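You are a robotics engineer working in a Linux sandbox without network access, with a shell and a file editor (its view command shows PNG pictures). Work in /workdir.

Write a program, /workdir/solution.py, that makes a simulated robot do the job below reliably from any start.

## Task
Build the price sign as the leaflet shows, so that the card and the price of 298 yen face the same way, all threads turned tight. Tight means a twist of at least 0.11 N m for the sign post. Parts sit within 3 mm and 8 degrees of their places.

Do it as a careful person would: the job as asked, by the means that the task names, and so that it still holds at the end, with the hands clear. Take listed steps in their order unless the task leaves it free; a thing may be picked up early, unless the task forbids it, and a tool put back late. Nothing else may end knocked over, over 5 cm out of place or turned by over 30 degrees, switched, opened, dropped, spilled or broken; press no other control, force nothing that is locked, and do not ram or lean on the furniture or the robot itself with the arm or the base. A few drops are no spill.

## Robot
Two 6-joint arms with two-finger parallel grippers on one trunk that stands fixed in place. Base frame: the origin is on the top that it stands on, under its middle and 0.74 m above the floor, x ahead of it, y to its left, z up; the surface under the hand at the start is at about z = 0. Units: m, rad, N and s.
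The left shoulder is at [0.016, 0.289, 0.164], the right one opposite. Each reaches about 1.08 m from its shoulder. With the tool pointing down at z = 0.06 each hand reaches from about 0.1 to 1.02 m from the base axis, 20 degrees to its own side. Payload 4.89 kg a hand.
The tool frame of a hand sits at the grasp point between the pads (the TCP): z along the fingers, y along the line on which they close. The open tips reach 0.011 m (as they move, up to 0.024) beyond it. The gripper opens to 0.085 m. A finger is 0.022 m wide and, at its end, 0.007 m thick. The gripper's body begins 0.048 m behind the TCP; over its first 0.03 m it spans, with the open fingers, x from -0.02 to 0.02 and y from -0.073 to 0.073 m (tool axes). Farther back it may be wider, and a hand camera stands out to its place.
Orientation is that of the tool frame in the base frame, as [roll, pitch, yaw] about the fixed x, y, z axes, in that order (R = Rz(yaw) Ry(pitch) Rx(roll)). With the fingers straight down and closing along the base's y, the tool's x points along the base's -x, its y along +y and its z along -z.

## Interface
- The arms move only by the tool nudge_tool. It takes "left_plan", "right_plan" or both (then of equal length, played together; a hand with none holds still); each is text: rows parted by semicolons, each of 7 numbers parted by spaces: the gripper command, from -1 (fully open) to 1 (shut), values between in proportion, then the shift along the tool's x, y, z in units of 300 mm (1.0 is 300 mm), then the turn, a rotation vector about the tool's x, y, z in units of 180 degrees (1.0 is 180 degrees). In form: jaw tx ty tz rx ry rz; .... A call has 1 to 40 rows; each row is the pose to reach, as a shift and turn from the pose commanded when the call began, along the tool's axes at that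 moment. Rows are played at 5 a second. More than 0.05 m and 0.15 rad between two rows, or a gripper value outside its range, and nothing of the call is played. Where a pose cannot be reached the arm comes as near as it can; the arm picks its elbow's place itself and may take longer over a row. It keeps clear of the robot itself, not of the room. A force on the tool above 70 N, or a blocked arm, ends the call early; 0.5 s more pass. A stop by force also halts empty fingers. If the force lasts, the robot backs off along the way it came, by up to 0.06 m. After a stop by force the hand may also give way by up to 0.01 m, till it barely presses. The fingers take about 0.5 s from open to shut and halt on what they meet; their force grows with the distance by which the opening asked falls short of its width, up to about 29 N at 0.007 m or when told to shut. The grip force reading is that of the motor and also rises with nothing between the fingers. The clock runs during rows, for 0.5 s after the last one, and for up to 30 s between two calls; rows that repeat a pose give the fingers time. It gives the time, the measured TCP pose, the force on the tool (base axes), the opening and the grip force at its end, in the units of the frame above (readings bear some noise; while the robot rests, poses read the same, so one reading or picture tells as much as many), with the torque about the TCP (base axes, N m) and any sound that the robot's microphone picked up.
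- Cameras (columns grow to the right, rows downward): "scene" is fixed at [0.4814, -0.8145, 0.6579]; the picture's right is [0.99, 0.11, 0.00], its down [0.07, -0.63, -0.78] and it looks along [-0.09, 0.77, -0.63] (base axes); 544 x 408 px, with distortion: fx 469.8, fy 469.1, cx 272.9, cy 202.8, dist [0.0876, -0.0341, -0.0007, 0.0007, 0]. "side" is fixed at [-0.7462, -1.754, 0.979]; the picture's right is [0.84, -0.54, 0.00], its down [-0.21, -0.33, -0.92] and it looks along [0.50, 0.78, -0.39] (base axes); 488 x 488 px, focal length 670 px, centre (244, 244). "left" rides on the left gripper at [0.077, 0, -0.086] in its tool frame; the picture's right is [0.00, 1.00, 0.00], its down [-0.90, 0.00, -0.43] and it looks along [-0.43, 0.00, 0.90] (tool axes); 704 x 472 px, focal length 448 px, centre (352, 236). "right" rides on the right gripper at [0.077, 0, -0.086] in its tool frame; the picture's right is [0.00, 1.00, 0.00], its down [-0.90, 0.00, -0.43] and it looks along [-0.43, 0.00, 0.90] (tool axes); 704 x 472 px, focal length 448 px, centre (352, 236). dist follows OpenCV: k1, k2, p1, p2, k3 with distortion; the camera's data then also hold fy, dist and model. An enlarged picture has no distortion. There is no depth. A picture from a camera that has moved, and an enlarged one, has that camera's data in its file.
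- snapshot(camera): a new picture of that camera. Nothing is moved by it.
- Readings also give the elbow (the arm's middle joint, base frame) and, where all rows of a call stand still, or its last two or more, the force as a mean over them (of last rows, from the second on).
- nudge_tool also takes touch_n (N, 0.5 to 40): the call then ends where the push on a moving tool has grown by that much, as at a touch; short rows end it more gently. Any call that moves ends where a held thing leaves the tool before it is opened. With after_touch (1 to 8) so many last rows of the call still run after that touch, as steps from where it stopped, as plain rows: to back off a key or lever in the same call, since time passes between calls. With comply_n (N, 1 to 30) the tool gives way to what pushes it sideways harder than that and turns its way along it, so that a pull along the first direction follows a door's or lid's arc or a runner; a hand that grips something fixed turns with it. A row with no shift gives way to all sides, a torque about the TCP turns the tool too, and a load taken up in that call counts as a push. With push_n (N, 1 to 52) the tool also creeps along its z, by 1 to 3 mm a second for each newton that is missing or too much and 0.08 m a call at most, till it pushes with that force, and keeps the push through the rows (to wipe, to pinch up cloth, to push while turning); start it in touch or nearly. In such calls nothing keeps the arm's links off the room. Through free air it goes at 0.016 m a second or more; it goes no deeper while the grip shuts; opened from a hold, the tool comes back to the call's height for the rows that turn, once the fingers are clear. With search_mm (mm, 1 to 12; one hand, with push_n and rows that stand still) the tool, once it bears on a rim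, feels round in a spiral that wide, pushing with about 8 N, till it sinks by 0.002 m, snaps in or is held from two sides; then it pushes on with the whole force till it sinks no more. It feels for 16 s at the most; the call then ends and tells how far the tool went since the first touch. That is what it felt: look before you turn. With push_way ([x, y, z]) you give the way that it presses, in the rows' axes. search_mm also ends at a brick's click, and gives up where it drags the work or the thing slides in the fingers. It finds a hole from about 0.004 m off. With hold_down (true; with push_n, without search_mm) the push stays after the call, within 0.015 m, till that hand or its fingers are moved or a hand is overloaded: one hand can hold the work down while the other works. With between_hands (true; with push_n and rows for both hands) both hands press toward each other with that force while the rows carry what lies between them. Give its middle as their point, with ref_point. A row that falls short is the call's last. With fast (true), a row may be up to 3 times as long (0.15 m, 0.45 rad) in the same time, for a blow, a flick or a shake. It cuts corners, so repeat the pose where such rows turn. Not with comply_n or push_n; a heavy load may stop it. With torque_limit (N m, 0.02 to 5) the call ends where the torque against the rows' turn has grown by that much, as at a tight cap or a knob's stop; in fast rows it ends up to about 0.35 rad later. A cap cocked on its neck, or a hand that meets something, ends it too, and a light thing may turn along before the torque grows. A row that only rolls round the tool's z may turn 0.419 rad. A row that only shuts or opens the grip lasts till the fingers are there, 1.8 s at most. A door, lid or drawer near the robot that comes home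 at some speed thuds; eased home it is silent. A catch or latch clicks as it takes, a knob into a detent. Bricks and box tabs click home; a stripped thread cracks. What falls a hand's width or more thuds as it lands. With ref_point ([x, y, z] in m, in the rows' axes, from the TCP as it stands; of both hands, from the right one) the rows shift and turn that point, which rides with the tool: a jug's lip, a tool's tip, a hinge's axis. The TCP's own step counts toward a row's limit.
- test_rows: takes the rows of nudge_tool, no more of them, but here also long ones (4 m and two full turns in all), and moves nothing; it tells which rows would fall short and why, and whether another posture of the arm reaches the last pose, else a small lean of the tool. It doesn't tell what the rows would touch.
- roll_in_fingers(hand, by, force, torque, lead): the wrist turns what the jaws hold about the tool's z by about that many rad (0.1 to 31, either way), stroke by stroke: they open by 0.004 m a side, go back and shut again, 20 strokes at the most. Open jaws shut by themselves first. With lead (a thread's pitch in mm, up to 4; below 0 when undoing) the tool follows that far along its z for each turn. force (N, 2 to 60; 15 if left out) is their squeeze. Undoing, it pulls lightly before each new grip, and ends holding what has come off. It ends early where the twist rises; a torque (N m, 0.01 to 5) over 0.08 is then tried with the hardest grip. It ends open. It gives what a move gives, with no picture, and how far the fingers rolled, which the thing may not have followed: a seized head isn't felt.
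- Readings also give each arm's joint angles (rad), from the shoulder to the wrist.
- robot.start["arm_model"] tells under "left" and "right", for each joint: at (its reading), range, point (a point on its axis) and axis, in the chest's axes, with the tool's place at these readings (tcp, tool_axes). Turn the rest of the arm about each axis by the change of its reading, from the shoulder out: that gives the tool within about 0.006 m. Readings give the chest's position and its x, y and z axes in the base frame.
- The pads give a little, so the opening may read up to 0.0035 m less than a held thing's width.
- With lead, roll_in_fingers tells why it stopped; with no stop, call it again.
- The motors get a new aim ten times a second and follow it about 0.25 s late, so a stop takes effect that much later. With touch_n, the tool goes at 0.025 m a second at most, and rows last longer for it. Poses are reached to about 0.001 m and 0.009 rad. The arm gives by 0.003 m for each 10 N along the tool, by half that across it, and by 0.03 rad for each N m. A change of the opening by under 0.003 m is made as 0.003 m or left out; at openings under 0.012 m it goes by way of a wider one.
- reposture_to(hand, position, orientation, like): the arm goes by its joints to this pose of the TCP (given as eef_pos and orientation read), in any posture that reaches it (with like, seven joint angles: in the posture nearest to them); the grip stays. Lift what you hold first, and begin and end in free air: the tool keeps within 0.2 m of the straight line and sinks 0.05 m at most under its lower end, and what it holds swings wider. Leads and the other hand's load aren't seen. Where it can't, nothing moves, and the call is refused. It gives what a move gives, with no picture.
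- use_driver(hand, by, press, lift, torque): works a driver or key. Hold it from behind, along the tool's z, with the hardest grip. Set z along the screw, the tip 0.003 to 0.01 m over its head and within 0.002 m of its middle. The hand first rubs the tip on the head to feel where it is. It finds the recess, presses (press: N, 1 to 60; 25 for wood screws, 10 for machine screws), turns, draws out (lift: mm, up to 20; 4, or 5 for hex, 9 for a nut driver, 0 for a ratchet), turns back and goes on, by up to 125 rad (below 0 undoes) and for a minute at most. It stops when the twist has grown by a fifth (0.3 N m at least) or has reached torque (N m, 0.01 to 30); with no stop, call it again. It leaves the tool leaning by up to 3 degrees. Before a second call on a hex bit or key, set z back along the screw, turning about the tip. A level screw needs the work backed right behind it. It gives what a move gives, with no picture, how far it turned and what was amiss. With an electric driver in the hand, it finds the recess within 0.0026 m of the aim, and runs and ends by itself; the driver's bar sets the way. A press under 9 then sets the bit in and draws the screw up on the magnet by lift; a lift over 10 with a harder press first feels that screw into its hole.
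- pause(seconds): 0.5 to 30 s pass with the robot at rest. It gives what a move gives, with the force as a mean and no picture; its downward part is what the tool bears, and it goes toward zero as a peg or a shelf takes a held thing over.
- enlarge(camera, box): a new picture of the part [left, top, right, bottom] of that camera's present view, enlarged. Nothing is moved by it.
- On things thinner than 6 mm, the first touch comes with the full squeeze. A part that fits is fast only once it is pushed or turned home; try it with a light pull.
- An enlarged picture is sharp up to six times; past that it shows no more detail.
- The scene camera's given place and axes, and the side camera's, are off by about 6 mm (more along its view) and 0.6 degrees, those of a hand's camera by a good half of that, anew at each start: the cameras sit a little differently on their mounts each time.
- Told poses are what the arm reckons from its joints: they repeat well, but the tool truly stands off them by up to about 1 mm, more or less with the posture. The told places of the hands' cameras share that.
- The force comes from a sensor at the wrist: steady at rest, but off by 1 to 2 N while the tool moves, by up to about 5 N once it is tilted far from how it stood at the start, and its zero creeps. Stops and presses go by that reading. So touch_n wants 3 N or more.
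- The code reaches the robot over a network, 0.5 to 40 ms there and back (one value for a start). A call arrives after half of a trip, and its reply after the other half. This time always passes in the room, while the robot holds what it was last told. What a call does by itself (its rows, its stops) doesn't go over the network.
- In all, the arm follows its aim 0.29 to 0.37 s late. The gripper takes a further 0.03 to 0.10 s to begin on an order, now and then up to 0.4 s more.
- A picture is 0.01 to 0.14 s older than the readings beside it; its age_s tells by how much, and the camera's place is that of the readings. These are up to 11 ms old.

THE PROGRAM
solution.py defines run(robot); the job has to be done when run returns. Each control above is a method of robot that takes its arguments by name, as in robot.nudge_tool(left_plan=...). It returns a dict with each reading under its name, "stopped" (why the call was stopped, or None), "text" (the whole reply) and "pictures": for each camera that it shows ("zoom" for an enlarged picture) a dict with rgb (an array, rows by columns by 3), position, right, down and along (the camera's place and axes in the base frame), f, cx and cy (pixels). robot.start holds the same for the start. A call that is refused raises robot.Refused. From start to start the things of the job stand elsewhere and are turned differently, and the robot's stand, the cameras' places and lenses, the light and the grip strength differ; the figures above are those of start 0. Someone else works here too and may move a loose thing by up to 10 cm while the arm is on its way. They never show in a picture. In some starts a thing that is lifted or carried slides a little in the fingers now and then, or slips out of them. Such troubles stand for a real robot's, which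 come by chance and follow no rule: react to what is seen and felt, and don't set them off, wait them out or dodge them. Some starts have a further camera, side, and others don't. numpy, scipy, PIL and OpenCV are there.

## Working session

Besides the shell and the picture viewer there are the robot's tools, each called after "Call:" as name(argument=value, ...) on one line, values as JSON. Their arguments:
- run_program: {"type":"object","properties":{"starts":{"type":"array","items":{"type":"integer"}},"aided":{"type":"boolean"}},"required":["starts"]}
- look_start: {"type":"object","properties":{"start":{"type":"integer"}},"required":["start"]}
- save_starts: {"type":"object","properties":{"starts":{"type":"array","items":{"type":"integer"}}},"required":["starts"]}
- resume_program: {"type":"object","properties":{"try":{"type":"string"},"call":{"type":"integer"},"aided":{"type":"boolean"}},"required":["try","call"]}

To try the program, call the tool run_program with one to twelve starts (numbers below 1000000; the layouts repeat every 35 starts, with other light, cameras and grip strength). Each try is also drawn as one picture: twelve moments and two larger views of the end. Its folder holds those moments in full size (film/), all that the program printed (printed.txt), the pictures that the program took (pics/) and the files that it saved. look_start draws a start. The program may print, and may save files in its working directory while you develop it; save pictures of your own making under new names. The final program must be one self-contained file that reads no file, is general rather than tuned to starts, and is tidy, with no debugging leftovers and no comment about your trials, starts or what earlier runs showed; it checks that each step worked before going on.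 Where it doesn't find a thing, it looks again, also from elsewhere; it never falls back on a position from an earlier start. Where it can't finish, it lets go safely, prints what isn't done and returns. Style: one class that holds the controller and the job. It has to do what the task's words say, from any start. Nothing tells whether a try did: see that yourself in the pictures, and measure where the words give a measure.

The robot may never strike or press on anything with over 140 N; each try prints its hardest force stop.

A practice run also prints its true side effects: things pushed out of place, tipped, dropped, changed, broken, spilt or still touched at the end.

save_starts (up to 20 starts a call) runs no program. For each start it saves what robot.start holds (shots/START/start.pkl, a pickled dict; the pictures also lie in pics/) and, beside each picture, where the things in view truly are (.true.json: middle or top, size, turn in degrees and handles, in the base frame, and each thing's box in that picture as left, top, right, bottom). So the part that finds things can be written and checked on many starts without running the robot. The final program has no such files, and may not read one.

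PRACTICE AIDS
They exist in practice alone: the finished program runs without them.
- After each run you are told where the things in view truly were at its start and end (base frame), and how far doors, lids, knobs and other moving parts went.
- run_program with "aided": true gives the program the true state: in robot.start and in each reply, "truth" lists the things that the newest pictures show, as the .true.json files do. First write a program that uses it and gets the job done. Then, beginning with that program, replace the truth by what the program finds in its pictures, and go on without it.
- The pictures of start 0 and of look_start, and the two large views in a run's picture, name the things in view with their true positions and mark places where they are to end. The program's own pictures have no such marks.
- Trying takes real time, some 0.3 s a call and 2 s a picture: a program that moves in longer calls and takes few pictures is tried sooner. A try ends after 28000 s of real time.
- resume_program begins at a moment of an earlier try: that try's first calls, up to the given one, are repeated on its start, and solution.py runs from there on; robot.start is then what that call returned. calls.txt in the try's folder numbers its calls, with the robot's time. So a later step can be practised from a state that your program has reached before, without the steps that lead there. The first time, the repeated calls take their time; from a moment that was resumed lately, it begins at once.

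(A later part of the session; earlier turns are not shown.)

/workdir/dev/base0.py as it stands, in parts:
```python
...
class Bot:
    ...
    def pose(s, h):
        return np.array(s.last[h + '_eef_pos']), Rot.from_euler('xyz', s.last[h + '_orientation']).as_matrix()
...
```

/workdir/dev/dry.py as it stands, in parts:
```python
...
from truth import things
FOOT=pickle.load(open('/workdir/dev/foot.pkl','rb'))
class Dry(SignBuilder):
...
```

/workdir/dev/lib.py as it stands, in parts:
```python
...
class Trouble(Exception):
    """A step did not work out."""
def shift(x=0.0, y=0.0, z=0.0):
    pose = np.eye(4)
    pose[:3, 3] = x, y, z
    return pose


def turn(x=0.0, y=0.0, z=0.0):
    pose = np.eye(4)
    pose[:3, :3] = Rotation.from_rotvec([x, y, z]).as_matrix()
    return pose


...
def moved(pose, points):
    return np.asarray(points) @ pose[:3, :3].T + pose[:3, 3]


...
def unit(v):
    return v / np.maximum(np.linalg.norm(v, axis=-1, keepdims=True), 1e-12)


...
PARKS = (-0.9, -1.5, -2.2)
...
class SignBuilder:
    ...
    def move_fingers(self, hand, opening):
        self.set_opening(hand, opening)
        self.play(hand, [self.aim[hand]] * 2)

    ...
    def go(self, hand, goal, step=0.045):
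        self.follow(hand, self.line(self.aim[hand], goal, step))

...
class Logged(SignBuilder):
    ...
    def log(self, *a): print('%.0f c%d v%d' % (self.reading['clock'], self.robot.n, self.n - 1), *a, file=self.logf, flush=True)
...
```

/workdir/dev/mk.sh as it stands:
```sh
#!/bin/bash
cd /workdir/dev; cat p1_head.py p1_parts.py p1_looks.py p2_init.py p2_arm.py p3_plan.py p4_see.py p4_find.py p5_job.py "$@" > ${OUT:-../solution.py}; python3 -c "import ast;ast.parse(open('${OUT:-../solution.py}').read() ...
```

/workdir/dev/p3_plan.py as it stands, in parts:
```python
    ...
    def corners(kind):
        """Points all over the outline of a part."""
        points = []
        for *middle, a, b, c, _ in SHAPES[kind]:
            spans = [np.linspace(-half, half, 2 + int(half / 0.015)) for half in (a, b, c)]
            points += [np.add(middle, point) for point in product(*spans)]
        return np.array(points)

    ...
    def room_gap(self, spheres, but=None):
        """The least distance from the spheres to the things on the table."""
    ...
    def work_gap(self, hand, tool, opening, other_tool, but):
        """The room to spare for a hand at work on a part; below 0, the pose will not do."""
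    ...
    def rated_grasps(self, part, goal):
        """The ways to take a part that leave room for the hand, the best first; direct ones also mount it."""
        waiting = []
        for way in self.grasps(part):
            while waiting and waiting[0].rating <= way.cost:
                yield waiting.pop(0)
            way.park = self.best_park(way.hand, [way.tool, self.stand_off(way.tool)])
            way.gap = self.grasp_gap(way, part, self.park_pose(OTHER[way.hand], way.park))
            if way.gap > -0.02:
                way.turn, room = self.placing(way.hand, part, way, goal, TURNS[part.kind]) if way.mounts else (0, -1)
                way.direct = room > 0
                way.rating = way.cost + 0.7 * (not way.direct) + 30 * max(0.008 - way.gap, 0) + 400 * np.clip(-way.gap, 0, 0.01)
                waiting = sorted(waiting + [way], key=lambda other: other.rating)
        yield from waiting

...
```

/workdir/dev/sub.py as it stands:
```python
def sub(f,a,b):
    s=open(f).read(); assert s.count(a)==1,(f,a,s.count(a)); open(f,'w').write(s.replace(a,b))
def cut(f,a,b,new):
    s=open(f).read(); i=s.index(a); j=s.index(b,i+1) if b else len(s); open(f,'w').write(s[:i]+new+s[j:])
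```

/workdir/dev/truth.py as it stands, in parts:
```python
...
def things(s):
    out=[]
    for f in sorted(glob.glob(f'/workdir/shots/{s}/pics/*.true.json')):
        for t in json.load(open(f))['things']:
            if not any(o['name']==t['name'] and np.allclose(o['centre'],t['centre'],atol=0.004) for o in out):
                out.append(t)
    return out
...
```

```bash
cd /workdir/dev; python3 - <<'E'
from sub import *
import pickle,glob
F=pickle.load(open('foot.pkl','rb'))
for st in (16,20,29):
    f=sorted(glob.glob(f'/workdir/runs/025_start{st}/v0*.pkl'))[17]; F[st]=pickle.load(open(f,'rb'))['things'][0]['pose']
pickle.dump(F,open('foot.pkl','wb'))
sub('p3_plan.py','way.rating = way.cost + 0.7 * (not way.direct) + 30 * max(0.008 - way.gap, 0) + 400 * np.clip(-way.gap, 0, 0.01)',
 '''way.rating = (way.cost + 0.7 * (not way.direct) + 0.08 * PARKS.index(way.park)
                              + 30 * max(0.008 - way.gap, 0) + 400 * np.clip(-way.gap, 0, 0.01))''')
E
cat > x_drop.py <<'E'
class Dropper(Logged):
    def survey(self):
        super().survey(); seed = int(self.things[1].pose[0, 3] * 1e5); self.rng = np.random.default_rng(seed)
        self.todo = list([('post', 'cap'), ('tile 2', 'flag'), ('tube', 'flag'), ('tile 9', 'cap'), ('post', 'tile 8'), ('tile yen', 'tube')][seed % 6]); self.log('TODO', self.todo)
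    def take(self, part, target):
        hand, direct = super().take(part, target)
        if part.name not in self.todo: return hand, direct
        self.todo.remove(part.name); rng = self.rng
        for k in range(40):
            c = part.pose[:3, 3] + [*rng.normal(0, 0.012 + 0.003 * k, 2), 0.004]
            tool = shift(*c) @ turn(*(0.55 * unit(np.r_[rng.normal(size=2), 0]))) @ shift(*-part.pose[:3, 3]) @ self.aim[hand]
            load = np.pad(moved(tool @ part.grip, self.corners(part.kind)), ((0, 0), (0, 1)))
            if min(self.work_gap(hand, shift(z=z) @ tool, 0.06, None, part) for z in (0.01, 0.06)) > 0.003 and self.room_gap(load, part) > 0.003 - 0.01: break
        self.go(hand, shift(z=0.05) @ self.aim[hand]); self.go(hand, shift(z=0.06) @ tool); self.go(hand, shift(z=0.012) @ tool)
        self.move_fingers(hand, 0.045); self.go(hand, shift(z=0.06) @ tool)
        raise Trouble('DROPPED ' + part.name)
Logged = Dropper
E
OUT=lib.py ./mk.sh x_log.py; ./mk.sh x_log.py x_drop.py; (for g in "16 20" "29 1"; do OMP_NUM_THREADS=1 timeout 560 python3 dry.py 0 $g > dryc_${g%% *}.txt 2>&1 & done; wait); cat dryc_*.txt | cut -c1-220; tail -3 ../solution.py | cut -c1-100
```

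```text
16 ok cpu 26 red rail:lB0
20 ok cpu 25 cap:lB0
29 FAIL the post could not be mounted cpu 17 !the post does not go into its place
1 ok cpu 28 tile 2:rB12; tile 9:rB0; tile 8:rB36 ASIDE
        self.move_fingers(hand, 0.045); self.go(hand, shift(z=0.06) @ tool)
        raise Trouble('DROPPED ' + part.name)
Logged = Dropper
```

Call:
run_program(starts=[1,4,16,20,30,34,2,7,9,13], aided=true)

```text
start 1: the program ran to its end; ended at 2584 s after 807 calls; force stops 0; side effects: none; picture: runs/026_start1/film.png
truly, at the start (base frame, m): spacer tube middle [0.141, -0.2, 0.026], turned -151.0 degrees; red end cap middle [0.122, 0.128, 0.013], turned 9.0 degrees; spacer tube middle [0.187, 0.076, 0.026], turned -74.0 degrees; red end cap middle [0.381, -0.367, 0.013], turned -15.0 degrees; black price rail middle [0.015, 0.214, 0.011], turned 72.0 degrees; red card rail middle [0.207, -0.197, 0.011], turned -89.0 degrees; eight tile middle [0.249, 0.43, 0.034], turned -102.0 degrees; two tile middle [0.238, 0.381, 0.034], turned -102.0 degrees; nine tile middle [0.228, 0.332, 0.034], turned -102.0 degrees; croquette card middle [0.502, 0.392, 0.051], turned -92.0 degrees; orange offer flag middle [0.349, -0.306, 0.033], turned 156.0 degrees; sign post middle [0.34, -0.088, 0.088], turned 83.0 degrees; sign post middle [0.33, -0.167, 0.088], turned 83.0 degrees; price sign leaflet middle [0.531, -0.1, 0.133], turned -88.0 degrees; card rack middle [0.503, 0.392, 0.01], turned -92.0 degrees; peg block middle [0.335, -0.127, 0.012], turned -97.0 degrees
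truly, at the end (base frame, m): spacer tube middle [0.311, 0.008, 0.098], turned 138.0 degrees; red end cap middle [0.309, 0.217, 0.159], turned 40.0 degrees; spacer tube middle [0.309, 0.217, 0.098], turned -74.0 degrees; red end cap middle [0.311, 0.007, 0.159], turned 105.0 degrees; black price rail middle [0.31, 0.112, 0.061], turned -89.0 degrees; red card rail middle [0.31, 0.113, 0.135], turned -89.0 degrees; yen tile middle [0.31, 0.047, 0.084], turned -89.0 degrees; eight tile middle [0.31, 0.091, 0.084], turned -90.0 degrees; two tile middle [0.31, 0.176, 0.084], turned -90.0 degrees; nine tile middle [0.31, 0.133, 0.084], turned -90.0 degrees; croquette card middle [0.434, 0.426, 0.012], turned -92.0 degrees; orange offer flag middle [0.349, -0.306, 0.033], turned 156.0 degrees; sign post middle [0.309, 0.218, 0.086], turned 121.0 degrees; sign post middle [0.311, 0.008, 0.086], turned 124.0 degrees; five tile middle [0.262, 0.478, 0.034], turned -101.0 degrees; tile rack middle [0.252, 0.429, 0.01], turned -101.0 degrees

start 4: the program ran to its end; ended at 2160 s after 733 calls; force stops 2, the hardest at 92 N; side effects: none; picture: runs/026_start4/film.png
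truly, at the start (base frame, m): spacer tube middle [0.15, -0.054, 0.026], turned -14.0 degrees; red end cap middle [0.304, -0.169, 0.013], turned -166.0 degrees; spacer tube middle [0.355, -0.321, 0.026], turned 109.0 degrees; red end cap middle [0.46, 0.009, 0.013], turned -157.0 degrees; black price rail middle [0.099, 0.203, 0.011], turned 32.0 degrees; red card rail middle [0.249, -0.024, 0.011], turned -92.0 degrees; yen tile middle [0.233, 0.542, 0.034], turned -75.0 degrees; eight tile middle [0.259, 0.445, 0.034], turned -75.0 degrees; two tile middle [0.273, 0.397, 0.034], turned -75.0 degrees; nine tile middle [0.286, 0.349, 0.034], turned -75.0 degrees; croquette card middle [0.431, 0.412, 0.051], turned -123.0 degrees; orange offer flag middle [0.327, -0.112, 0.033], turned -37.0 degrees; sign post middle [0.442, -0.126, 0.088], turned 92.0 degrees; sign post middle [0.444, -0.206, 0.088], turned 92.0 degrees; price sign leaflet middle [0.62, -0.037, 0.133], turned -98.0 degrees; sign foot middle [0.36, 0.11, 0.011], turned -90.0 degrees
truly, at the end (base frame, m): spacer tube middle [0.359, 0.215, 0.098], turned -14.0 degrees; red end cap middle [0.36, 0.004, 0.159], turned -107.0 degrees; spacer tube middle [0.36, 0.005, 0.098], turned 79.0 degrees; red end cap middle [0.359, 0.215, 0.159], turned 169.0 degrees; black price rail middle [0.36, 0.11, 0.061], turned 90.0 degrees; red card rail middle [0.36, 0.109, 0.135], turned -90.0 degrees; yen tile middle [0.36, 0.046, 0.084], turned -90.0 degrees; eight tile middle [0.36, 0.089, 0.084], turned -90.0 degrees; two tile middle [0.36, 0.174, 0.084], turned -90.0 degrees; nine tile middle [0.36, 0.132, 0.084], turned -90.0 degrees; croquette card middle [0.359, 0.11, 0.175], turned -90.0 degrees; orange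 offer flag middle [0.358, 0.109, 0.241], turned -90.0 degrees; sign post middle [0.359, 0.214, 0.086], turned -154.0 degrees; sign post middle [0.36, 0.004, 0.086], turned 106.0 degrees; tasting cup middle [0.344, -0.68, 0.025], turned 90.0 degrees; clay teapot middle [0.193, -0.807, 0.032], turned 0.0 degrees

start 16: the program ran to its end; ended at 1055 s after 402 calls; force stops 0; side effects: none; picture: runs/026_start16/film.png
truly, at the start (base frame, m): spacer tube middle [0.519, -0.328, 0.026], turned -165.0 degrees; red end cap middle [0.224, -0.478, 0.013], turned -58.0 degrees; spacer tube middle [0.286, -0.095, 0.026], turned 107.0 degrees; red end cap middle [0.271, -0.261, 0.013], turned 117.0 degrees; black price rail middle [0.211, 0.025, 0.011], turned -101.0 degrees; red card rail middle [0.198, -0.247, 0.011], turned 102.0 degrees; yen tile middle [0.306, 0.295, 0.034], turned -83.0 degrees; eight tile middle [0.319, 0.195, 0.034], turned -83.0 degrees; two tile middle [0.325, 0.146, 0.034], turned -83.0 degrees; nine tile middle [0.331, 0.096, 0.034], turned -83.0 degrees; croquette card middle [0.468, 0.202, 0.051], turned -95.0 degrees; orange offer flag middle [0.168, -0.515, 0.033], turned -92.0 degrees; sign post middle [0.443, -0.357, 0.088], turned 72.0 degrees; sign post middle [0.418, -0.433, 0.088], turned 72.0 degrees; price sign leaflet middle [0.652, -0.294, 0.133], turned -88.0 degrees; card rack middle [0.469, 0.201, 0.01], turned -95.0 degrees
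truly, at the end (base frame, m): spacer tube middle [0.519, -0.328, 0.026], turned -165.0 degrees; red end cap middle [0.224, -0.478, 0.013], turned -58.0 degrees; spacer tube middle [0.36, 0.016, 0.098], turned -166.0 degrees; red end cap middle [0.271, -0.261, 0.013], turned 117.0 degrees; black price rail middle [0.36, -0.089, 0.061], turned -90.0 degrees; red card rail middle [0.198, -0.247, 0.011], turned 102.0 degrees; yen tile middle [0.359, -0.153, 0.084], turned 90.0 degrees; eight tile middle [0.359, -0.11, 0.084], turned -90.0 degrees; two tile middle [0.36, -0.025, 0.084], turned -90.0 degrees; nine tile middle [0.36, -0.067, 0.084], turned -90.0 degrees; croquette card middle [0.468, 0.202, 0.051], turned -95.0 degrees; orange offer flag middle [0.168, -0.515, 0.033], turned -92.0 degrees; sign post middle [0.36, 0.016, 0.086], turned 119.0 degrees; sign post middle [0.359, -0.194, 0.086], turned 97.0 degrees; tile rack middle [0.32, 0.195, 0.01], turned -83.0 degrees; sign foot middle [0.36, -0.089, 0.011], turned -90.0 degrees

start 20: the program ran to its end; ended at 200 s after 57 calls; force stops 0; side effects: none; picture: runs/026_start20/film.png
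truly, at the start (base frame, m): spacer tube middle [0.401, -0.127, 0.026], turned -150.0 degrees; red end cap middle [0.235, -0.185, 0.013], turned 26.0 degrees; spacer tube middle [0.322, -0.187, 0.026], turned -103.0 degrees; red end cap middle [0.306, -0.375, 0.013], turned 11.0 degrees; black price rail middle [0.181, 0.06, 0.011], turned 108.0 degrees; red card rail middle [0.464, 0.102, 0.011], turned -89.0 degrees; yen tile middle [0.286, 0.446, 0.034], turned -81.0 degrees; eight tile middle [0.301, 0.348, 0.034], turned -81.0 degrees; two tile middle [0.309, 0.298, 0.034], turned -81.0 degrees; nine tile middle [0.317, 0.249, 0.034], turned -81.0 degrees; croquette card middle [0.417, 0.352, 0.051], turned -105.0 degrees; orange offer flag middle [0.283, -0.312, 0.033], turned 96.0 degrees; sign post middle [0.487, -0.128, 0.088], turned 92.0 degrees; sign post middle [0.49, -0.208, 0.088], turned 92.0 degrees; price sign leaflet middle [0.64, -0.195, 0.133], turned -91.0 degrees; card rack middle [0.419, 0.352, 0.01], turned -105.0 degrees
truly, at the end (base frame, m): spacer tube middle [0.401, -0.127, 0.026], turned -150.0 degrees; red end cap middle [0.235, -0.185, 0.013], turned 26.0 degrees; spacer tube middle [0.322, -0.187, 0.026], turned -103.0 degrees; red end cap middle [0.306, -0.375, 0.013], turned 11.0 degrees; black price rail middle [0.181, 0.06, 0.011], turned 108.0 degrees; red card rail middle [0.464, 0.102, 0.011], turned -89.0 degrees; yen tile middle [0.286, 0.446, 0.034], turned -81.0 degrees; eight tile middle [0.301, 0.348, 0.034], turned -81.0 degrees; two tile middle [0.309, 0.298, 0.034], turned -81.0 degrees; nine tile middle [0.317, 0.249, 0.034], turned -81.0 degrees; croquette card middle [0.417, 0.352, 0.051], turned -105.0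 degrees; orange offer flag middle [0.283, -0.312, 0.033], turned 96.0 degrees; sign post middle [0.487, -0.128, 0.088], turned 92.0 degrees; sign post middle [0.49, -0.208, 0.088], turned 92.0 degrees; price sign leaflet middle [0.64, -0.195, 0.133], turned -91.0 degrees; peg block middle [0.488, -0.168, 0.012], turned -88.0 degrees

start 30: the program ran to its end; ended at 207 s after 82 calls; force stops 0; side effects: none; picture: runs/026_start30/film.png
truly, at the start (base frame, m): spacer tube middle [0.428, -0.112, 0.026], turned 144.0 degrees; red end cap middle [0.142, -0.061, 0.013], turned -153.0 degrees; spacer tube middle [0.357, -0.431, 0.026], turned -126.0 degrees; red end cap middle [0.238, -0.238, 0.013], turned 175.0 degrees; black price rail middle [0.204, 0.306, 0.011], turned 110.0 degrees; red card rail middle [0.233, -0.003, 0.011], turned -99.0 degrees; yen tile middle [0.314, 0.462, 0.034], turned -87.0 degrees; eight tile middle [0.32, 0.362, 0.034], turned -87.0 degrees; two tile middle [0.322, 0.312, 0.034], turned -87.0 degrees; nine tile middle [0.325, 0.262, 0.034], turned -87.0 degrees; croquette card middle [0.431, 0.357, 0.051], turned -100.0 degrees; orange offer flag middle [0.196, -0.371, 0.033], turned -90.0 degrees; sign post middle [0.367, -0.217, 0.088], turned 104.0 degrees; sign post middle [0.387, -0.294, 0.088], turned 104.0 degrees; price sign leaflet middle [0.591, -0.093, 0.133], turned -90.0 degrees; card rack middle [0.432, 0.357, 0.01], turned -100.0 degrees
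truly, at the end (base frame, m): spacer tube middle [0.428, -0.112, 0.026], turned 144.0 degrees; red end cap middle [0.142, -0.061, 0.013], turned -153.0 degrees; spacer tube middle [0.357, -0.431, 0.026], turned -126.0 degrees; red end cap middle [0.238, -0.238, 0.013], turned 175.0 degrees; black price rail middle [0.204, 0.306, 0.011], turned 110.0 degrees; red card rail middle [0.233, -0.003, 0.011], turned -99.0 degrees; yen tile middle [0.314, 0.462, 0.034], turned -87.0 degrees; eight tile middle [0.32, 0.362, 0.034], turned -87.0 degrees; two tile middle [0.322, 0.312, 0.034], turned -87.0 degrees; nine tile middle [0.325, 0.262, 0.034], turned -87.0 degrees; croquette card middle [0.431, 0.357, 0.051], turned -100.0 degrees; orange offer flag middle [0.196, -0.371, 0.033], turned -90.0 degrees; sign post middle [0.16, 0.045, 0.076], turned 131.0 degrees; sign post middle [0.39, -0.299, 0.088], turned 103.0 degrees; sign foot middle [0.36, 0.06, 0.011], turned -90.0 degrees; peg block middle [0.382, -0.26, 0.012], turned -77.0 degrees

start 34: the program ran to its end; ended at 1470 s after 563 calls; force stops 0; side effects: none; picture: runs/026_start34/film.png
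truly, at the start (base frame, m): spacer tube middle [0.114, -0.01, 0.026], turned -172.0 degrees; red end cap middle [0.298, -0.056, 0.013], turned 83.0 degrees; spacer tube middle [0.416, -0.315, 0.026], turned -115.0 degrees; red end cap middle [0.23, -0.235, 0.013], turned -45.0 degrees; black price rail middle [0.053, 0.191, 0.011], turned 9.0 degrees; red card rail middle [0.217, 0.106, 0.011], turned -97.0 degrees; yen tile middle [0.265, 0.497, 0.034], turned -85.0 degrees; eight tile middle [0.273, 0.398, 0.034], turned -85.0 degrees; two tile middle [0.277, 0.348, 0.034], turned -85.0 degrees; nine tile middle [0.281, 0.298, 0.034], turned -85.0 degrees; croquette card middle [0.4, 0.406, 0.051], turned -67.0 degrees; orange offer flag middle [0.368, -0.327, 0.033], turned -74.0 degrees; sign post middle [0.318, -0.124, 0.088], turned 89.0 degrees; sign post middle [0.317, -0.204, 0.088], turned 89.0 degrees; price sign leaflet middle [0.589, -0.09, 0.133], turned -90.0 degrees; card rack middle [0.401, 0.406, 0.01], turned -67.0 degrees
truly, at the end (base frame, m): spacer tube middle [0.31, 0.215, 0.098], turned 161.0 degrees; red end cap middle [0.31, 0.215, 0.159], turned 53.0 degrees; spacer tube middle [0.311, 0.005, 0.098], turned -145.0 degrees; red end cap middle [0.311, 0.006, 0.159], turned -75.0 degrees; black price rail middle [0.31, 0.11, 0.061], turned -90.0 degrees; red card rail middle [0.31, 0.11, 0.135], turned -90.0 degrees; yen tile middle [0.31, 0.045, 0.084], turned -90.0 degrees; eight tile middle [0.31, 0.088, 0.084], turned -89.0 degrees; two tile middle [0.31, 0.174, 0.084], turned -90.0 degrees; nine tile middle [0.31, 0.132, 0.084], turned -90.0 degrees; croquette card middle [0.31, 0.11, 0.175], turned -90.0 degrees; orange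 offer flag middle [0.31, 0.11, 0.241], turned 90.0 degrees; sign post middle [0.31, 0.215, 0.086], turned 123.0 degrees; sign post middle [0.311, 0.005, 0.086], turned 120.0 degrees; tasting cup middle [0.294, -0.68, 0.025], turned 90.0 degrees; tasting cup middle [0.376, -0.68, 0.025], turned 90.0 degrees

start 2: the program ran to its end; ended at 1252 s after 530 calls; force stops 0; side effects: none; picture: runs/026_start2/film.png
truly, at the start (base frame, m): spacer tube middle [0.254, 0.071, 0.026], turned -137.0 degrees; red end cap middle [0.149, -0.272, 0.013], turned 55.0 degrees; spacer tube middle [0.254, -0.061, 0.026], turned -138.0 degrees; red end cap middle [0.478, -0.349, 0.013], turned 105.0 degrees; black price rail middle [0.157, 0.187, 0.011], turned 86.0 degrees; red card rail middle [0.139, -0.096, 0.011], turned -120.0 degrees; yen tile middle [0.319, 0.503, 0.034], turned -84.0 degrees; eight tile middle [0.329, 0.404, 0.034], turned -84.0 degrees; two tile middle [0.333, 0.354, 0.034], turned -84.0 degrees; nine tile middle [0.338, 0.304, 0.034], turned -84.0 degrees; croquette card middle [0.468, 0.393, 0.051], turned -53.0 degrees; orange offer flag middle [0.278, -0.109, 0.033], turned -180.0 degrees; sign post middle [0.471, -0.046, 0.088], turned 86.0 degrees; sign post middle [0.465, -0.126, 0.088], turned 86.0 degrees; price sign leaflet middle [0.639, -0.072, 0.133], turned -84.0 degrees; card rack middle [0.469, 0.394, 0.01], turned -53.0 degrees
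truly, at the end (base frame, m): spacer tube middle [0.36, 0.215, 0.098], turned 135.0 degrees; red end cap middle [0.36, 0.215, 0.159], turned 55.0 degrees; spacer tube middle [0.36, 0.005, 0.098], turned -137.0 degrees; red end cap middle [0.361, 0.005, 0.159], turned 75.0 degrees; black price rail middle [0.36, 0.111, 0.061], turned 90.0 degrees; red card rail middle [0.36, 0.11, 0.135], turned -90.0 degrees; yen tile middle [0.36, 0.046, 0.084], turned -90.0 degrees; eight tile middle [0.36, 0.089, 0.084], turned -89.0 degrees; two tile middle [0.359, 0.175, 0.084], turned -90.0 degrees; nine tile middle [0.36, 0.132, 0.084], turned -90.0 degrees; croquette card middle [0.36, 0.11, 0.175], turned -90.0 degrees; orange offer flag middle [0.36, 0.11, 0.241], turned -90.0 degrees; sign post middle [0.36, 0.215, 0.086], turned 120.0 degrees; sign post middle [0.36, 0.005, 0.086], turned 90.0 degrees; tasting cup middle [0.344, -0.68, 0.025], turned 90.0 degrees; clay teapot middle [0.193, -0.807, 0.032], turned 0.0 degrees

start 7: the program ran to its end; ended at 1117 s after 435 calls; force stops 0; side effects: none; picture: runs/026_start7/film.png
truly, at the start (base frame, m): spacer tube middle [0.363, -0.203, 0.026], turned -61.0 degrees; red end cap middle [0.451, -0.025, 0.013], turned 47.0 degrees; spacer tube middle [0.129, -0.288, 0.026], turned -130.0 degrees; red end cap middle [0.321, -0.277, 0.013], turned -124.0 degrees; black price rail middle [0.196, 0.087, 0.011], turned -108.0 degrees; red card rail middle [0.266, -0.103, 0.011], turned -176.0 degrees; yen tile middle [0.289, 0.55, 0.034], turned -80.0 degrees; eight tile middle [0.307, 0.451, 0.034], turned -80.0 degrees; two tile middle [0.315, 0.402, 0.034], turned -80.0 degrees;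 nine tile middle [0.324, 0.353, 0.034], turned -80.0 degrees; croquette card middle [0.471, 0.398, 0.051], turned -62.0 degrees; orange offer flag middle [0.393, -0.278, 0.033], turned 17.0 degrees; sign post middle [0.433, -0.124, 0.088], turned 95.0 degrees; sign post middle [0.44, -0.204, 0.088], turned 95.0 degrees; price sign leaflet middle [0.628, -0.065, 0.133], turned -94.0 degrees; peg block middle [0.437, -0.164, 0.012], turned -85.0 degrees
truly, at the end (base frame, m): spacer tube middle [0.36, 0.215, 0.098], turned -148.0 degrees; red end cap middle [0.36, 0.215, 0.159], turned 106.0 degrees; spacer tube middle [0.36, 0.005, 0.098], turned -130.0 degrees; red end cap middle [0.36, 0.005, 0.159], turned -35.0 degrees; black price rail middle [0.361, 0.11, 0.061], turned -90.0 degrees; red card rail middle [0.36, 0.11, 0.135], turned -90.0 degrees; yen tile middle [0.361, 0.046, 0.084], turned -90.0 degrees; eight tile middle [0.361, 0.088, 0.084], turned -90.0 degrees; two tile middle [0.36, 0.175, 0.084], turned -90.0 degrees; nine tile middle [0.361, 0.131, 0.084], turned -90.0 degrees; croquette card middle [0.36, 0.111, 0.175], turned -90.0 degrees; orange offer flag middle [0.36, 0.11, 0.241], turned 90.0 degrees; sign post middle [0.36, 0.215, 0.086], turned 150.0 degrees; sign post middle [0.36, 0.005, 0.086], turned 120.0 degrees; tasting cup middle [0.344, -0.68, 0.025], turned 90.0 degrees; clay teapot middle [0.193, -0.807, 0.032], turned 0.0 degrees

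start 9: the program ran to its end; ended at 1135 s after 460 calls; force stops 0; side effects: none; picture: runs/026_start9/film.png
truly, at the start (base frame, m): spacer tube middle [0.202, -0.014, 0.026], turned 139.0 degrees; red end cap middle [0.315, -0.358, 0.013], turned 141.0 degrees; spacer tube middle [0.192, 0.098, 0.026], turned 144.0 degrees; red end cap middle [0.252, -0.319, 0.013], turned 135.0 degrees; black price rail middle [0.163, 0.254, 0.011], turned 74.0 degrees; red card rail middle [0.27, -0.062, 0.011], turned -88.0 degrees; yen tile middle [0.302, 0.479, 0.034], turned -83.0 degrees; eight tile middle [0.314, 0.38, 0.034], turned -83.0 degrees; two tile middle [0.32, 0.33, 0.034], turned -83.0 degrees; nine tile middle [0.327, 0.281, 0.034], turned -83.0 degrees; croquette card middle [0.517, 0.216, 0.051], turned -124.0 degrees; orange offer flag middle [0.368, -0.391, 0.033], turned -65.0 degrees; sign post middle [0.395, -0.176, 0.088], turned 71.0 degrees; sign post middle [0.368, -0.251, 0.088], turned 71.0 degrees; price sign leaflet middle [0.586, -0.178, 0.133], turned -94.0 degrees; peg block middle [0.381, -0.213, 0.012], turned -109.0 degrees
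truly, at the end (base frame, m): spacer tube middle [0.36, -0.045, 0.098], turned 136.0 degrees; red end cap middle [0.36, -0.044, 0.159], turned 111.0 degrees; spacer tube middle [0.359, 0.166, 0.098], turned -152.0 degrees; red end cap middle [0.36, 0.166, 0.159], turned 105.0 degrees; black price rail middle [0.36, 0.061, 0.061], turned 90.0 degrees; red card rail middle [0.36, 0.06, 0.135], turned -90.0 degrees; yen tile middle [0.36, -0.003, 0.084], turned -90.0 degrees; eight tile middle [0.36, 0.04, 0.084], turned -90.0 degrees; two tile middle [0.36, 0.126, 0.084], turned -90.0 degrees; nine tile middle [0.36, 0.083, 0.084], turned -90.0 degrees; croquette card middle [0.359, 0.061, 0.175], turned -90.0 degrees; orange offer flag middle [0.358, 0.061, 0.241], turned 90.0 degrees; sign post middle [0.36, 0.166, 0.086], turned 67.0 degrees; sign post middle [0.36, -0.044, 0.086], turned 120.0 degrees; tasting cup middle [0.344, -0.73, 0.025], turned 90.0 degrees; tasting cup middle [0.262, -0.73, 0.025], turned 90.0 degrees

start 13: the program ran to its end; ended at 1682 s after 697 calls; force stops 0; side effects: none; picture: runs/026_start13/film.png
truly, at the start (base frame, m): spacer tube middle [0.465, 0.072, 0.026], turned -172.0 degrees; red end cap middle [0.368, -0.191, 0.013], turned 17.0 degrees; spacer tube middle [0.343, -0.236, 0.026], turned 9.0 degrees; red end cap middle [0.239, -0.189, 0.013], turned 5.0 degrees; black price rail middle [0.125, 0.14, 0.011], turned 103.0 degrees; red card rail middle [0.046, -0.188, 0.011], turned 98.0 degrees; yen tile middle [0.338, 0.444, 0.034], turned -100.0 degrees; eight tile middle [0.32, 0.345, 0.034], turned -100.0 degrees; two tile middle [0.311, 0.296, 0.034], turned -100.0 degrees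; nine tile middle [0.303, 0.247, 0.034], turned -100.0 degrees; croquette card middle [0.463, 0.261, 0.051], turned -72.0 degrees; orange offer flag middle [0.229, -0.3, 0.033], turned -178.0 degrees; sign post middle [0.433, -0.181, 0.088], turned 101.0 degrees; sign post middle [0.448, -0.26, 0.088], turned 101.0 degrees; price sign leaflet middle [0.64, -0.192, 0.133], turned -96.0 degrees; peg block middle [0.441, -0.221, 0.012], turned -79.0 degrees
truly, at the end (base frame, m): spacer tube middle [0.465, 0.072, 0.026], turned -172.0 degrees; red end cap middle [0.368, -0.191, 0.013], turned 17.0 degrees; spacer tube middle [0.343, -0.236, 0.026], turned 9.0 degrees; red end cap middle [0.239, -0.189, 0.013], turned 5.0 degrees; black price rail middle [0.359, 0.011, 0.061], turned 90.0 degrees; red card rail middle [0.046, -0.188, 0.011], turned 98.0 degrees; yen tile middle [0.48, 0.48, 0.003], turned -180.0 degrees; eight tile middle [0.359, -0.01, 0.084], turned -90.0 degrees; two tile middle [0.359, 0.075, 0.084], turned -90.0 degrees; nine tile middle [0.358, 0.032, 0.084], turned -90.0 degrees; croquette card middle [0.463, 0.261, 0.051], turned -72.0 degrees; orange offer flag middle [0.229, -0.3, 0.033], turned -178.0 degrees; sign post middle [0.359, 0.116, 0.086], turned 121.0 degrees; sign post middle [0.36, -0.094, 0.086], turned 90.0 degrees; five tile middle [0.331, 0.394, 0.034], turned -100.0 degrees; card rack middle [0.464, 0.262, 0.01], turned -72.0 degrees
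```

```bash
cd /workdir/runs; for s in 20 30 16 13; do echo "== $s"; grep -E "TODO|TROUBLE|FAIL|DONE|SOUGHT|NOTSEEN|ASIDE|STOP|search|read| w[2-6][0-9] lean [1-9]|w5[68]|w36" 026_start$s/log.txt | cut -d' ' -f2- | sed 's/; looking again//; s/; the commanded.*//' | cut -c1-175 | uniq | head -24; done
```

```text
== 20
c29 v15   search leaflet 8 [('0.43/0.30', [0.104, 0.218]), ('0.40/0.21', [0.146, 0.133])]
c31 v16   search leaflet 9 [('0.40/0.26', [-0.153, -0.125]), ('0.38/0.24', [0.109, 0.219])]
c33 v17   search leaflet 10 [('0.55/0.18', [0.384, -0.663]), ('0.53/0.17', [0.429, -0.66])]
c37 v18   search leaflet 11 [('0.55/0.18', [0.384, -0.663]), ('0.53/0.17', [0.429, -0.66])]
c41 v19   search leaflet 12 [('0.55/0.18', [0.384, -0.663]), ('0.35/0.27', [0.396, -0.55])]
c44 v20   search leaflet 13 [('0.55/0.18', [0.384, -0.663]), ('0.35/0.27', [0.396, -0.55])]
c47 v21   search leaflet 14 [('0.55/0.18', [0.384, -0.663]), ('0.35/0.27', [0.802, -0.322])]
c49 v22   search leaflet 15 [('0.55/0.18', [0.384, -0.663]), ('0.35/0.27', [0.802, -0.322])]
c51 v23   search leaflet 16 [('0.55/0.18', [0.384, -0.663]), ('0.35/0.27', [0.802, -0.322])]
c53 v24   search leaflet 17 [('0.35/0.27', [0.802, -0.322]), ('0.53/0.18', [0.384, -0.663])]
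c55 v25   search leaflet 18 [('0.35/0.27', [0.802, -0.322]), ('0.53/0.18', [0.384, -0.663])]
c55 v25 FAIL <run_path>.Trouble: a leaflet is nowhere to be seen ['run 1784', 'build 1669', 'survey 1790', 'survey 1155']
== 30
c31 v16 read 1.00/43 0.94/43 1.00/43 [0.27, 0.41, 0.45, 0.38, 0.42]
c33 v17 read 0.99/88 [0.27]
c33 v17 TODO ['post', 'cap']
c45 v19 TROUBLE DROPPED post
c58 v24 SOUGHT post [ 0.382 -0.245  0.   ] -> [ 0.394 -0.234  0.021] up -0.12 on None true-est [-64.1 -21.6 -135.2] tilt 0
c58 v24 grasp post left tilt 54 w22 lean 44 gap -0.000 ASIDE
c75 v28 TROUBLE the left arm did not get there (out of reach)
c76 v28 TROUBLE the left arm did not get there (out of reach)
c77 v28 TROUBLE the left arm did not get there (out of reach)
c78 v28 TROUBLE the left arm did not get there (out of reach)
c79 v28 TROUBLE the left arm did not get there (out of reach)
c80 v28 TROUBLE the left arm did not get there (out of reach)
c80 v28 FAIL <run_path>.Trouble: the post could not be mounted ['run 1784', 'build 1671', 'mount 1664']
== 16
c29 v15   search leaflet 8 [('0.49/0.28', [0.225, 0.2]), ('0.32/0.29', [0.281, -0.692])]
c31 v16   search leaflet 9 [('0.49/0.28', [0.225, 0.2]), ('0.32/0.29', [0.281, -0.692])]
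c33 v17   search leaflet 10 [('0.37/0.46', [0.555, -0.299]), ('0.49/0.28', [0.225, 0.2])]
c36 v18 read 1.00/43 1.00/43 1.00/43 [0.28, 0.42, 0.46, 0.39, 0.45]
c38 v19 read 1.00/88 [0.29]
c38 v19 TODO ['tile yen', 'tube']
c250 v44 TROUBLE the tile 8 did not stay in its place
c255 v46 SOUGHT tile 8 [ 0.36  -0.107  0.056] -> [ 0.36  -0.11   0.056] up 1.00 on foot true-est [-0.5 -0.9 0.0] tilt 0
c267 v48 TROUBLE DROPPED tile yen
c276 v51 SOUGHT tile yen [0.298 0.274 0.   ] -> [0.221 0.272 0.002] up 0.00 on None true-est [-0.2 -0.5 0.4] tilt 90
c278 v52 read 1.00/66 [0.0]
c278 v52 grasp tile yen left tilt 54 w36 lean 36 gap 0.004 ASIDE
c282 v54   look NOTSEEN 0.00/58 [0.0 -0.0] true-est [-40.1 0.5 -75.5] tilt 90
c289 v57 SOUGHT tile yen [0.221 0.271 0.002] -> [0.139 0.245 0.002] up 0.00 on None true-est [-0.5 -0.5 0.2] tilt 90
c291 v58 read 1.00/46 [0.0]
c291 v58 grasp tile yen left tilt 54 w36 lean 36 gap 0.013 ASIDE
c315 v64 read 1.00/42 [0.23]
c315 v64 TROUBLE no hand gets at the tile yen
c318 v65 SOUGHT tile yen [0.326 0.146 0.062] -> [0.328 0.146 0.006] up 1.00 on tile rack true-est [-0.4 0.7 0.0] tilt 180
c336 v69 grasp tube left tilt 12 w22 lean 12 gap 0.012 direct
c348 v71 TROUBLE DROPPED tube
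c355 v73 SOUGHT tube [ 0.293 -0.103  0.   ] -> [0.234 0.107 0.011] up 0.00 on None true-est [0.0 -0.9 0.3] tilt 90
c355 v73 grasp tube left tilt 63 w22 lean 27 gap 0.025 direct
c358 v74   look NOTSEEN 0.47/62 [0.0 0.0] true-est [0.0 -0.9 0.3] tilt 90
== 13
c31 v16 read 1.00/43 1.00/43 1.00/43 [0.29, 0.44, 0.46, 0.39, 0.45]
c33 v17 read 1.00/88 [0.29]
c33 v17 TODO ['tile yen', 'tube']
c193 v32   STOP stopped in row 5 (left hand): the held thing left the tool
c193 v32 TROUBLE the left arm did not get there (stopped in row 5 (left hand): the held thing left the tool
c202 v35 SOUGHT tile 2 [0.311 0.295 0.   ] -> [0.313 0.295 0.006] up 1.00 on tile rack true-est [0.1 -0.9 -0.0] tilt 0
c265 v49 TROUBLE DROPPED tile yen
c274 v52 SOUGHT tile yen [0.332 0.445 0.   ] -> [0.411 0.437 0.003] up 0.40 on None true-est [0.6 1.1 0.2] tilt 113
c276 v53 read 1.00/55 [0.21]
c276 v53 grasp tile yen left tilt 54 w36 lean 60 gap 0.009 ASIDE
c290 v57 grasp tile yen left tilt 54 w36 lean 36 gap 0.019 ASIDE
c305 v61 grasp tile yen left tilt 54 w36 lean 36 gap 0.019 ASIDE
c319 v65 grasp tile yen left tilt 54 w36 lean 36 gap 0.019 ASIDE
c333 v69 grasp tile yen left tilt 54 w36 lean 36 gap 0.019 ASIDE
c347 v73 grasp tile yen left tilt 54 w36 lean 36 gap 0.019 ASIDE
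c361 v77 TROUBLE no grip on the tile yen suits its place
c368 v80 SOUGHT tile yen [0.48  0.508 0.002] -> [0.481 0.508 0.002] up 0.00 on None true-est [0.7 -0.5 -0.2] tilt 90
c370 v81 read 0.98/66 [0.26]
c370 v81 grasp tile yen left tilt 54 w36 lean 36 gap 0.019 ASIDE
c384 v85 grasp tile yen left tilt 54 w36 lean 36 gap 0.019 ASIDE
c393 v88   STOP stopped in row 12 (left hand): the held thing left the tool
c393 v88 TROUBLE the left arm did not get there (stopped in row 12 (left hand): the held thing left the tool
c402 v91 SOUGHT tile yen [0.48  0.509 0.   ] -> [0.479 0.511 0.002] up 0.00 on None true-est [0.4 -0.5 0.2] tilt 90
c404 v92 read 0.98/66 [0.26]
```

```bash
cd /workdir/runs; for s in 1 4 34 2 7 9; do echo "== $s"; grep -E "TROUBLE|FAIL|DONE|SOUGHT|NOTSEEN|ASIDE|STOP|search| w[2-6][0-9] lean [1-9]|w5[68]|w36" 026_start$s/log.txt | cut -d' ' -f2- | sed -E 's/; looking again//; s/; the commanded.*//; s/\[[^]]*\] ->/->/; s/the (left|right) arm did not get there/NGT/;s/stopped in row//; s/true-est/te/' | cut -c1-135 | uniq | head -34; done; tail -2 026_start16/log.txt | cut -c1-200
```

```text
== 1
c29 v15   search tile rack 8 [('0.61/0.62', [0.249, 0.429]), ('0.29/0.50', [0.062, -0.604])]
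c29 v15   search black rail 8 [('0.33/0.39', [0.022, 0.209]), ('0.31/0.37', [0.028, 0.227])]
c148 v30 TROUBLE the black rail sits too far askew in the fingers
c160 v34 SOUGHT black rail -> [0.522 0.2   0.   ] up 1.00 on None te [0.1 0.3 0.0] tilt 0
c198 v41 TROUBLE DROPPED tile 2
c210 v43 SOUGHT tile 2 -> [0.268 0.319 0.002] up 0.00 on None te [1.2 -0.5 2.3] tilt 90
c212 v44 grasp tile 2 right tilt 90 w56 lean 0 gap 0.001 ASIDE
c222 v47   STOP  22 (right hand): the held thing left the tool
c222 v47 TROUBLE NGT ( 22 (right hand): the held thing left the tool
c232 v49 SOUGHT tile 2 -> [0.155 0.247 0.002] up 0.00 on None te [-1.3 -0.5 -0.1] tilt 90
c234 v50 grasp tile 2 right tilt 90 w56 lean 0 gap 0.023 ASIDE
c249 v54 grasp tile 2 right tilt 54 w36 lean 36 gap 0.015 ASIDE
c264 v58 grasp tile 2 right tilt 54 w36 lean 36 gap 0.015 ASIDE
c278 v62 grasp tile 2 right tilt 54 w36 lean 36 gap 0.015 ASIDE
c292 v66 grasp tile 2 right tilt 54 w36 lean 36 gap 0.015 ASIDE
c306 v70 grasp tile 2 right tilt 54 w36 lean 36 gap 0.015 ASIDE
c320 v74 TROUBLE no grip on the tile 2 suits its place
c330 v77 TROUBLE NGT (out of reach)
c339 v81 SOUGHT tile 2 -> [0.2   0.133 0.002] up 0.00 on None te [-0.3 -0.5 -0.4] tilt 90
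c341 v82 grasp tile 2 left tilt 54 w36 lean 36 gap 0.008 ASIDE
c415 v101 grasp tile 8 right tilt 36 w5 lean 36 gap 0.003 ASIDE
c476 v114 grasp tube left tilt 12 w22 lean 12 gap 0.042 direct
c492 v118 grasp tube left tilt 12 w22 lean 12 gap 0.029 direct
c500 v120   STOP  10 (left hand): the held thing left the tool
c500 v120 TROUBLE NGT ( 10 (left hand): the held thing left the tool
c535 v133 TROUBLE the tube is nowhere to be seen
c544 v136 SOUGHT tube -> [ 0.139 -0.213  0.022] up -0.26 on None te [5.2 -1.3 -1.7] tilt 90
c544 v136 grasp tube left tilt 108 w22 lean 4 gap 0.018 ASIDE
c561 v140 grasp tube right tilt 54 w22 lean 36 gap 0.024 direct
c566 v141   look NOTSEEN 0.54/62 [0.0 0.0] te [0.0 -8.0 -3.0] tilt 90
c572 v143 SOUGHT tube -> [0.168 0.063 0.011] up 0.00 on None te [0.0 0.9 0.2] tilt 90
c572 v143 grasp tube right tilt 54 w22 lean 36 gap 0.017 direct
c574 v144   look NOTSEEN 0.48/62 [0.0 0.0] te [0.0 0.9 0.2] tilt 90
c578 v146 SOUGHT tube -> [0.17  0.062 0.016] up -0.13 on None te [1.6 -0.0 -0.5] tilt 90
== 4
c29 v15   search tile rack 8 [('0.67/0.70', [0.259, 0.445]), ('0.33/0.67', [0.11, -0.63])]
c45 v19 TROUBLE DROPPED post
c56 v23 SOUGHT post -> [ 0.364 -0.129  0.013] up -0.05 on None te [0.1 0.3 0.2] tilt 93
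c56 v23 grasp post left tilt 54 w22 lean 39 gap -0.015 ASIDE
c58 v24   look NOTSEEN 0.47/77 [-0.0 -0.0] te [0.1 0.3 0.2] tilt 93
c64 v27 SOUGHT post -> [ 0.364 -0.128  0.016] up -0.09 on None te [0.5 -0.1 0.1] tilt 93
c64 v27 grasp post left tilt 54 w22 lean 41 gap -0.019 ASIDE
c69 v28   STOP  2 (left hand): the force on the tool passed its limit at 92 N (the readings are from after the 
c69 v28 TROUBLE NGT ( 2 (left hand): the force on the tool passed its limit at 92 N (the readings are from after the stop)
c77 v31 SOUGHT post -> [ 0.365 -0.129  0.013] up -0.05 on None te [0.0 0.2 0.5] tilt 93
c77 v31 grasp post right tilt 54 w22 lean 39 gap -0.015 ASIDE
c84 v32   STOP  2 (right hand): the force on the tool passed its limit at 80 N (the readings are from after the
c84 v32 TROUBLE NGT ( 2 (right hand): the force on the tool passed its limit at 80 N (the readings are from after the stop)
c91 v35 SOUGHT post -> [ 0.365 -0.129  0.013] up -0.05 on None te [0.0 -0.5 0.9] tilt 93
c91 v35 grasp post right tilt 45 w22 lean 48 gap -0.016 ASIDE
c93 v36   look NOTSEEN 0.41/105 [0.0 -0.0] te [0.0 -0.5 0.9] tilt 93
c99 v39 SOUGHT post -> [ 0.365 -0.129  0.013] up -0.05 on None te [0.0 0.4 0.8] tilt 93
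c99 v39 grasp post right tilt 45 w22 lean 48 gap -0.016 ASIDE
c101 v40   look NOTSEEN 0.47/80 [-0.0 -0.0] te [0.0 0.4 0.8] tilt 93
c107 v43 SOUGHT post -> [ 0.365 -0.129  0.013] up -0.05 on None te [0.0 0.8 1.1] tilt 93
c107 v43 grasp post right tilt 36 w22 lean 57 gap -0.018 ASIDE
c111 v45   look NOTSEEN 0.51/56 [-0.0 0.0] te [0.1 -0.4 -0.5] tilt 93
c118 v48 SOUGHT post -> [ 0.364 -0.129  0.013] up -0.05 on None te [0.0 0.8 0.6] tilt 93
c118 v48 grasp post right tilt 54 w22 lean 39 gap -0.015 ASIDE
c120 v49   look NOTSEEN 0.47/111 [0.0 -0.0] te [0.0 0.8 0.6] tilt 93
c129 v53 SOUGHT post -> [ 0.365 -0.129  0.013] up -0.05 on None te [0.0 0.4 0.7] tilt 93
c129 v53 grasp post right tilt 54 w22 lean 39 gap -0.015 ASIDE
c131 v54   look NOTSEEN 0.53/77 [0.0 0.0] te [0.0 0.4 0.7] tilt 93
c137 v57 SOUGHT post -> [ 0.365 -0.129  0.013] up -0.05 on None te [0.0 0.4 0.8] tilt 93
c137 v57 TROUBLE the post is never where it was seen
c146 v61 SOUGHT post -> [ 0.365 -0.129  0.013] up -0.05 on None te [0.0 -0.5 0.8] tilt 93
c146 v61 grasp post right tilt 45 w22 lean 48 gap -0.016 ASIDE
c148 v62   look NOTSEEN 0.51/106 [0.0 -0.0] te [0.0 -0.5 0.8] tilt 93
c154 v65 SOUGHT post -> [ 0.364 -0.128  0.013] up -0.05 on None te [0.1 -1.8 -0.5] tilt 93
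== 34
c170 v27   STOP  7 (right hand): the held thing left the tool
c170 v27 TROUBLE NGT ( 7 (right hand): the held thing left the tool
c176 v28 SOUGHT black rail -> [0.056 0.146 0.   ] up 1.00 on None te [-1.0 0.2 0.0] tilt 0
c254 v46   look NOTSEEN 0.41/32 0.00/32 0.30/32 [0.0 0.0] te [-0.2 3.1 0.0] tilt 0
c257 v47 SOUGHT tile yen -> [0.265 0.497 0.006] up 1.00 on tile rack te [0.4 -0.3 -0.0] tilt 0
c275 v51 grasp tube left tilt 12 w22 lean 12 gap 0.007 direct
c287 v53 TROUBLE DROPPED tube
c294 v55 SOUGHT tube -> [ 0.113 -0.01   0.011] up 0.00 on None te [0.0 -0.2 -2.3] tilt 90
c294 v55 grasp tube left tilt 54 w22 lean 36 gap 0.024 direct
c317 v60 grasp tube left tilt 12 w22 lean 12 gap 0.011 direct
c399 v81   look NOTSEEN 0.34/64 0.50/64 0.36/64 [0.0 -0.4] te [-0.0 -1.8 0.0] tilt 1
c427 v93 TROUBLE the card is nowhere to be seen
c430 v94 SOUGHT card -> [0.402 0.406 0.006] up 1.00 on card rack te [-0.7 -2.4 -0.0] tilt 1
c434 v96   look NOTSEEN 0.50/64 0.55/64 0.36/64 [0.4 -0.5] te [-1.1 -1.5 0.0] tilt 1
c462 v108 TROUBLE the card is nowhere to be seen
c465 v109 SOUGHT card -> [0.401 0.406 0.006] up 1.00 on card rack te [-0.0 -1.2 0.0] tilt 1
c500 v116 TROUBLE DROPPED flag
c507 v118 SOUGHT flag -> [ 0.421 -0.357  0.011] up -0.14 on None te [0.9 0.0 -1.4] tilt 98
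c507 v118 grasp flag right tilt 99 w58 lean 1 gap 0.021 ASIDE
c521 v122 grasp flag right tilt 54 w58 lean 44 gap 0.018 ASIDE
c563 v132 DONE cpu 211
== 2
c269 v46 grasp tube left tilt 12 w22 lean 12 gap 0.026 direct
c281 v48 TROUBLE DROPPED tube
c288 v50 SOUGHT tube -> [0.196 0.055 0.011] up 0.00 on None te [0.0 0.1 -0.5] tilt 90
c288 v50 grasp tube left tilt 90 w22 lean 0 gap 0.003 ASIDE
c303 v54 grasp tube right tilt 45 w22 lean 45 gap 0.012 direct
c336 v63 grasp tube right tilt 12 w22 lean 12 gap 0.016 direct
c420 v84   look NOTSEEN 0.41/66 0.50/66 0.35/66 [-0.9 0.3] te [0.8 -1.8 -0.0] tilt 1
c423 v85 SOUGHT card -> [0.469 0.393 0.006] up 1.00 on card rack te [-0.2 -1.0 -0.0] tilt 1
c456 v92 TROUBLE DROPPED flag
c466 v95 SOUGHT flag -> [ 0.227 -0.101  0.011] up -0.14 on None te [0.4 -0.2 -0.3] tilt 98
c466 v95 grasp flag left tilt 99 w58 lean 1 gap 0.024 ASIDE
c480 v99 grasp flag right tilt 54 w58 lean 44 gap 0.018 ASIDE
c512 v106   lowered 5 left -5.4 NOSTOP
c513 v106   INSERT FAILED
c530 v110 DONE cpu 149
== 7
c225 v44 TROUBLE DROPPED tile yen
c234 v47 SOUGHT tile yen -> [0.299 0.629 0.002] up 0.00 on None te [-0.1 -0.5 -0.4] tilt 90
c236 v48 grasp tile yen left tilt 45 w36 lean 45 gap 0.010 ASIDE
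c276 v58 grasp tube left tilt 12 w22 lean 12 gap 0.019 direct
c288 v60 TROUBLE DROPPED tube
c295 v62 SOUGHT tube -> [ 0.315 -0.16   0.011] up 0.00 on None te [0.0 -0.7 0.2] tilt 90
c295 v62 grasp tube left tilt 54 w22 lean 36 gap 0.000 direct
c315 v67 grasp tube left tilt 24 w22 lean 24 gap 0.008 direct
c318 v68   look NOTSEEN 0.47/56 [0.0 0.0] te [0.2 0.3 0.0] tilt 0
c320 v69 SOUGHT tube -> [ 0.129 -0.288  0.   ] up 1.00 on None te [0.3 -0.2 0.0] tilt 0
c320 v69 grasp tube right tilt 24 w22 lean 24 gap 0.007 direct
c435 v96 DONE cpu 286
== 9
c226 v46 grasp tube left tilt 12 w22 lean 12 gap 0.042 direct
c238 v48 TROUBLE DROPPED tube
c245 v50 SOUGHT tube -> [0.13  0.045 0.011] up 0.00 on None te [0.0 -0.3 -0.4] tilt 90
c245 v50 grasp tube left tilt 72 w22 lean 18 gap 0.003 ASIDE
c259 v54 grasp tube right tilt 45 w22 lean 45 gap 0.021 direct
c265 v56   look NOTSEEN 0.47/62 [0.0 -0.0] te [0.0 1.0 1.4] tilt 90
c272 v58 SOUGHT tube -> [0.201 0.104 0.011] up 0.10 on None te [2.3 -0.3 -0.7] tilt 90
c272 v58 grasp tube left tilt 54 w22 lean 33 gap 0.007 direct
c300 v65 grasp tube left tilt 12 w22 lean 12 gap 0.026 direct
c412 v91 TROUBLE DROPPED flag
c419 v93 SOUGHT flag -> [ 0.369 -0.333  0.013] up 0.05 on None te [0.3 1.4 0.7] tilt 85
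c419 v93 grasp flag right tilt 54 w58 lean 33 gap 0.008 ASIDE
c460 v103 DONE cpu 133
1054 c400 v83 TROUBLE the left arm did not get there (out of reach); looking again
1054 c400 v83 FAIL <run_path>.Trouble: the tube could not be mounted ['run 1784', 'build 1671', 'mount 1664']
```

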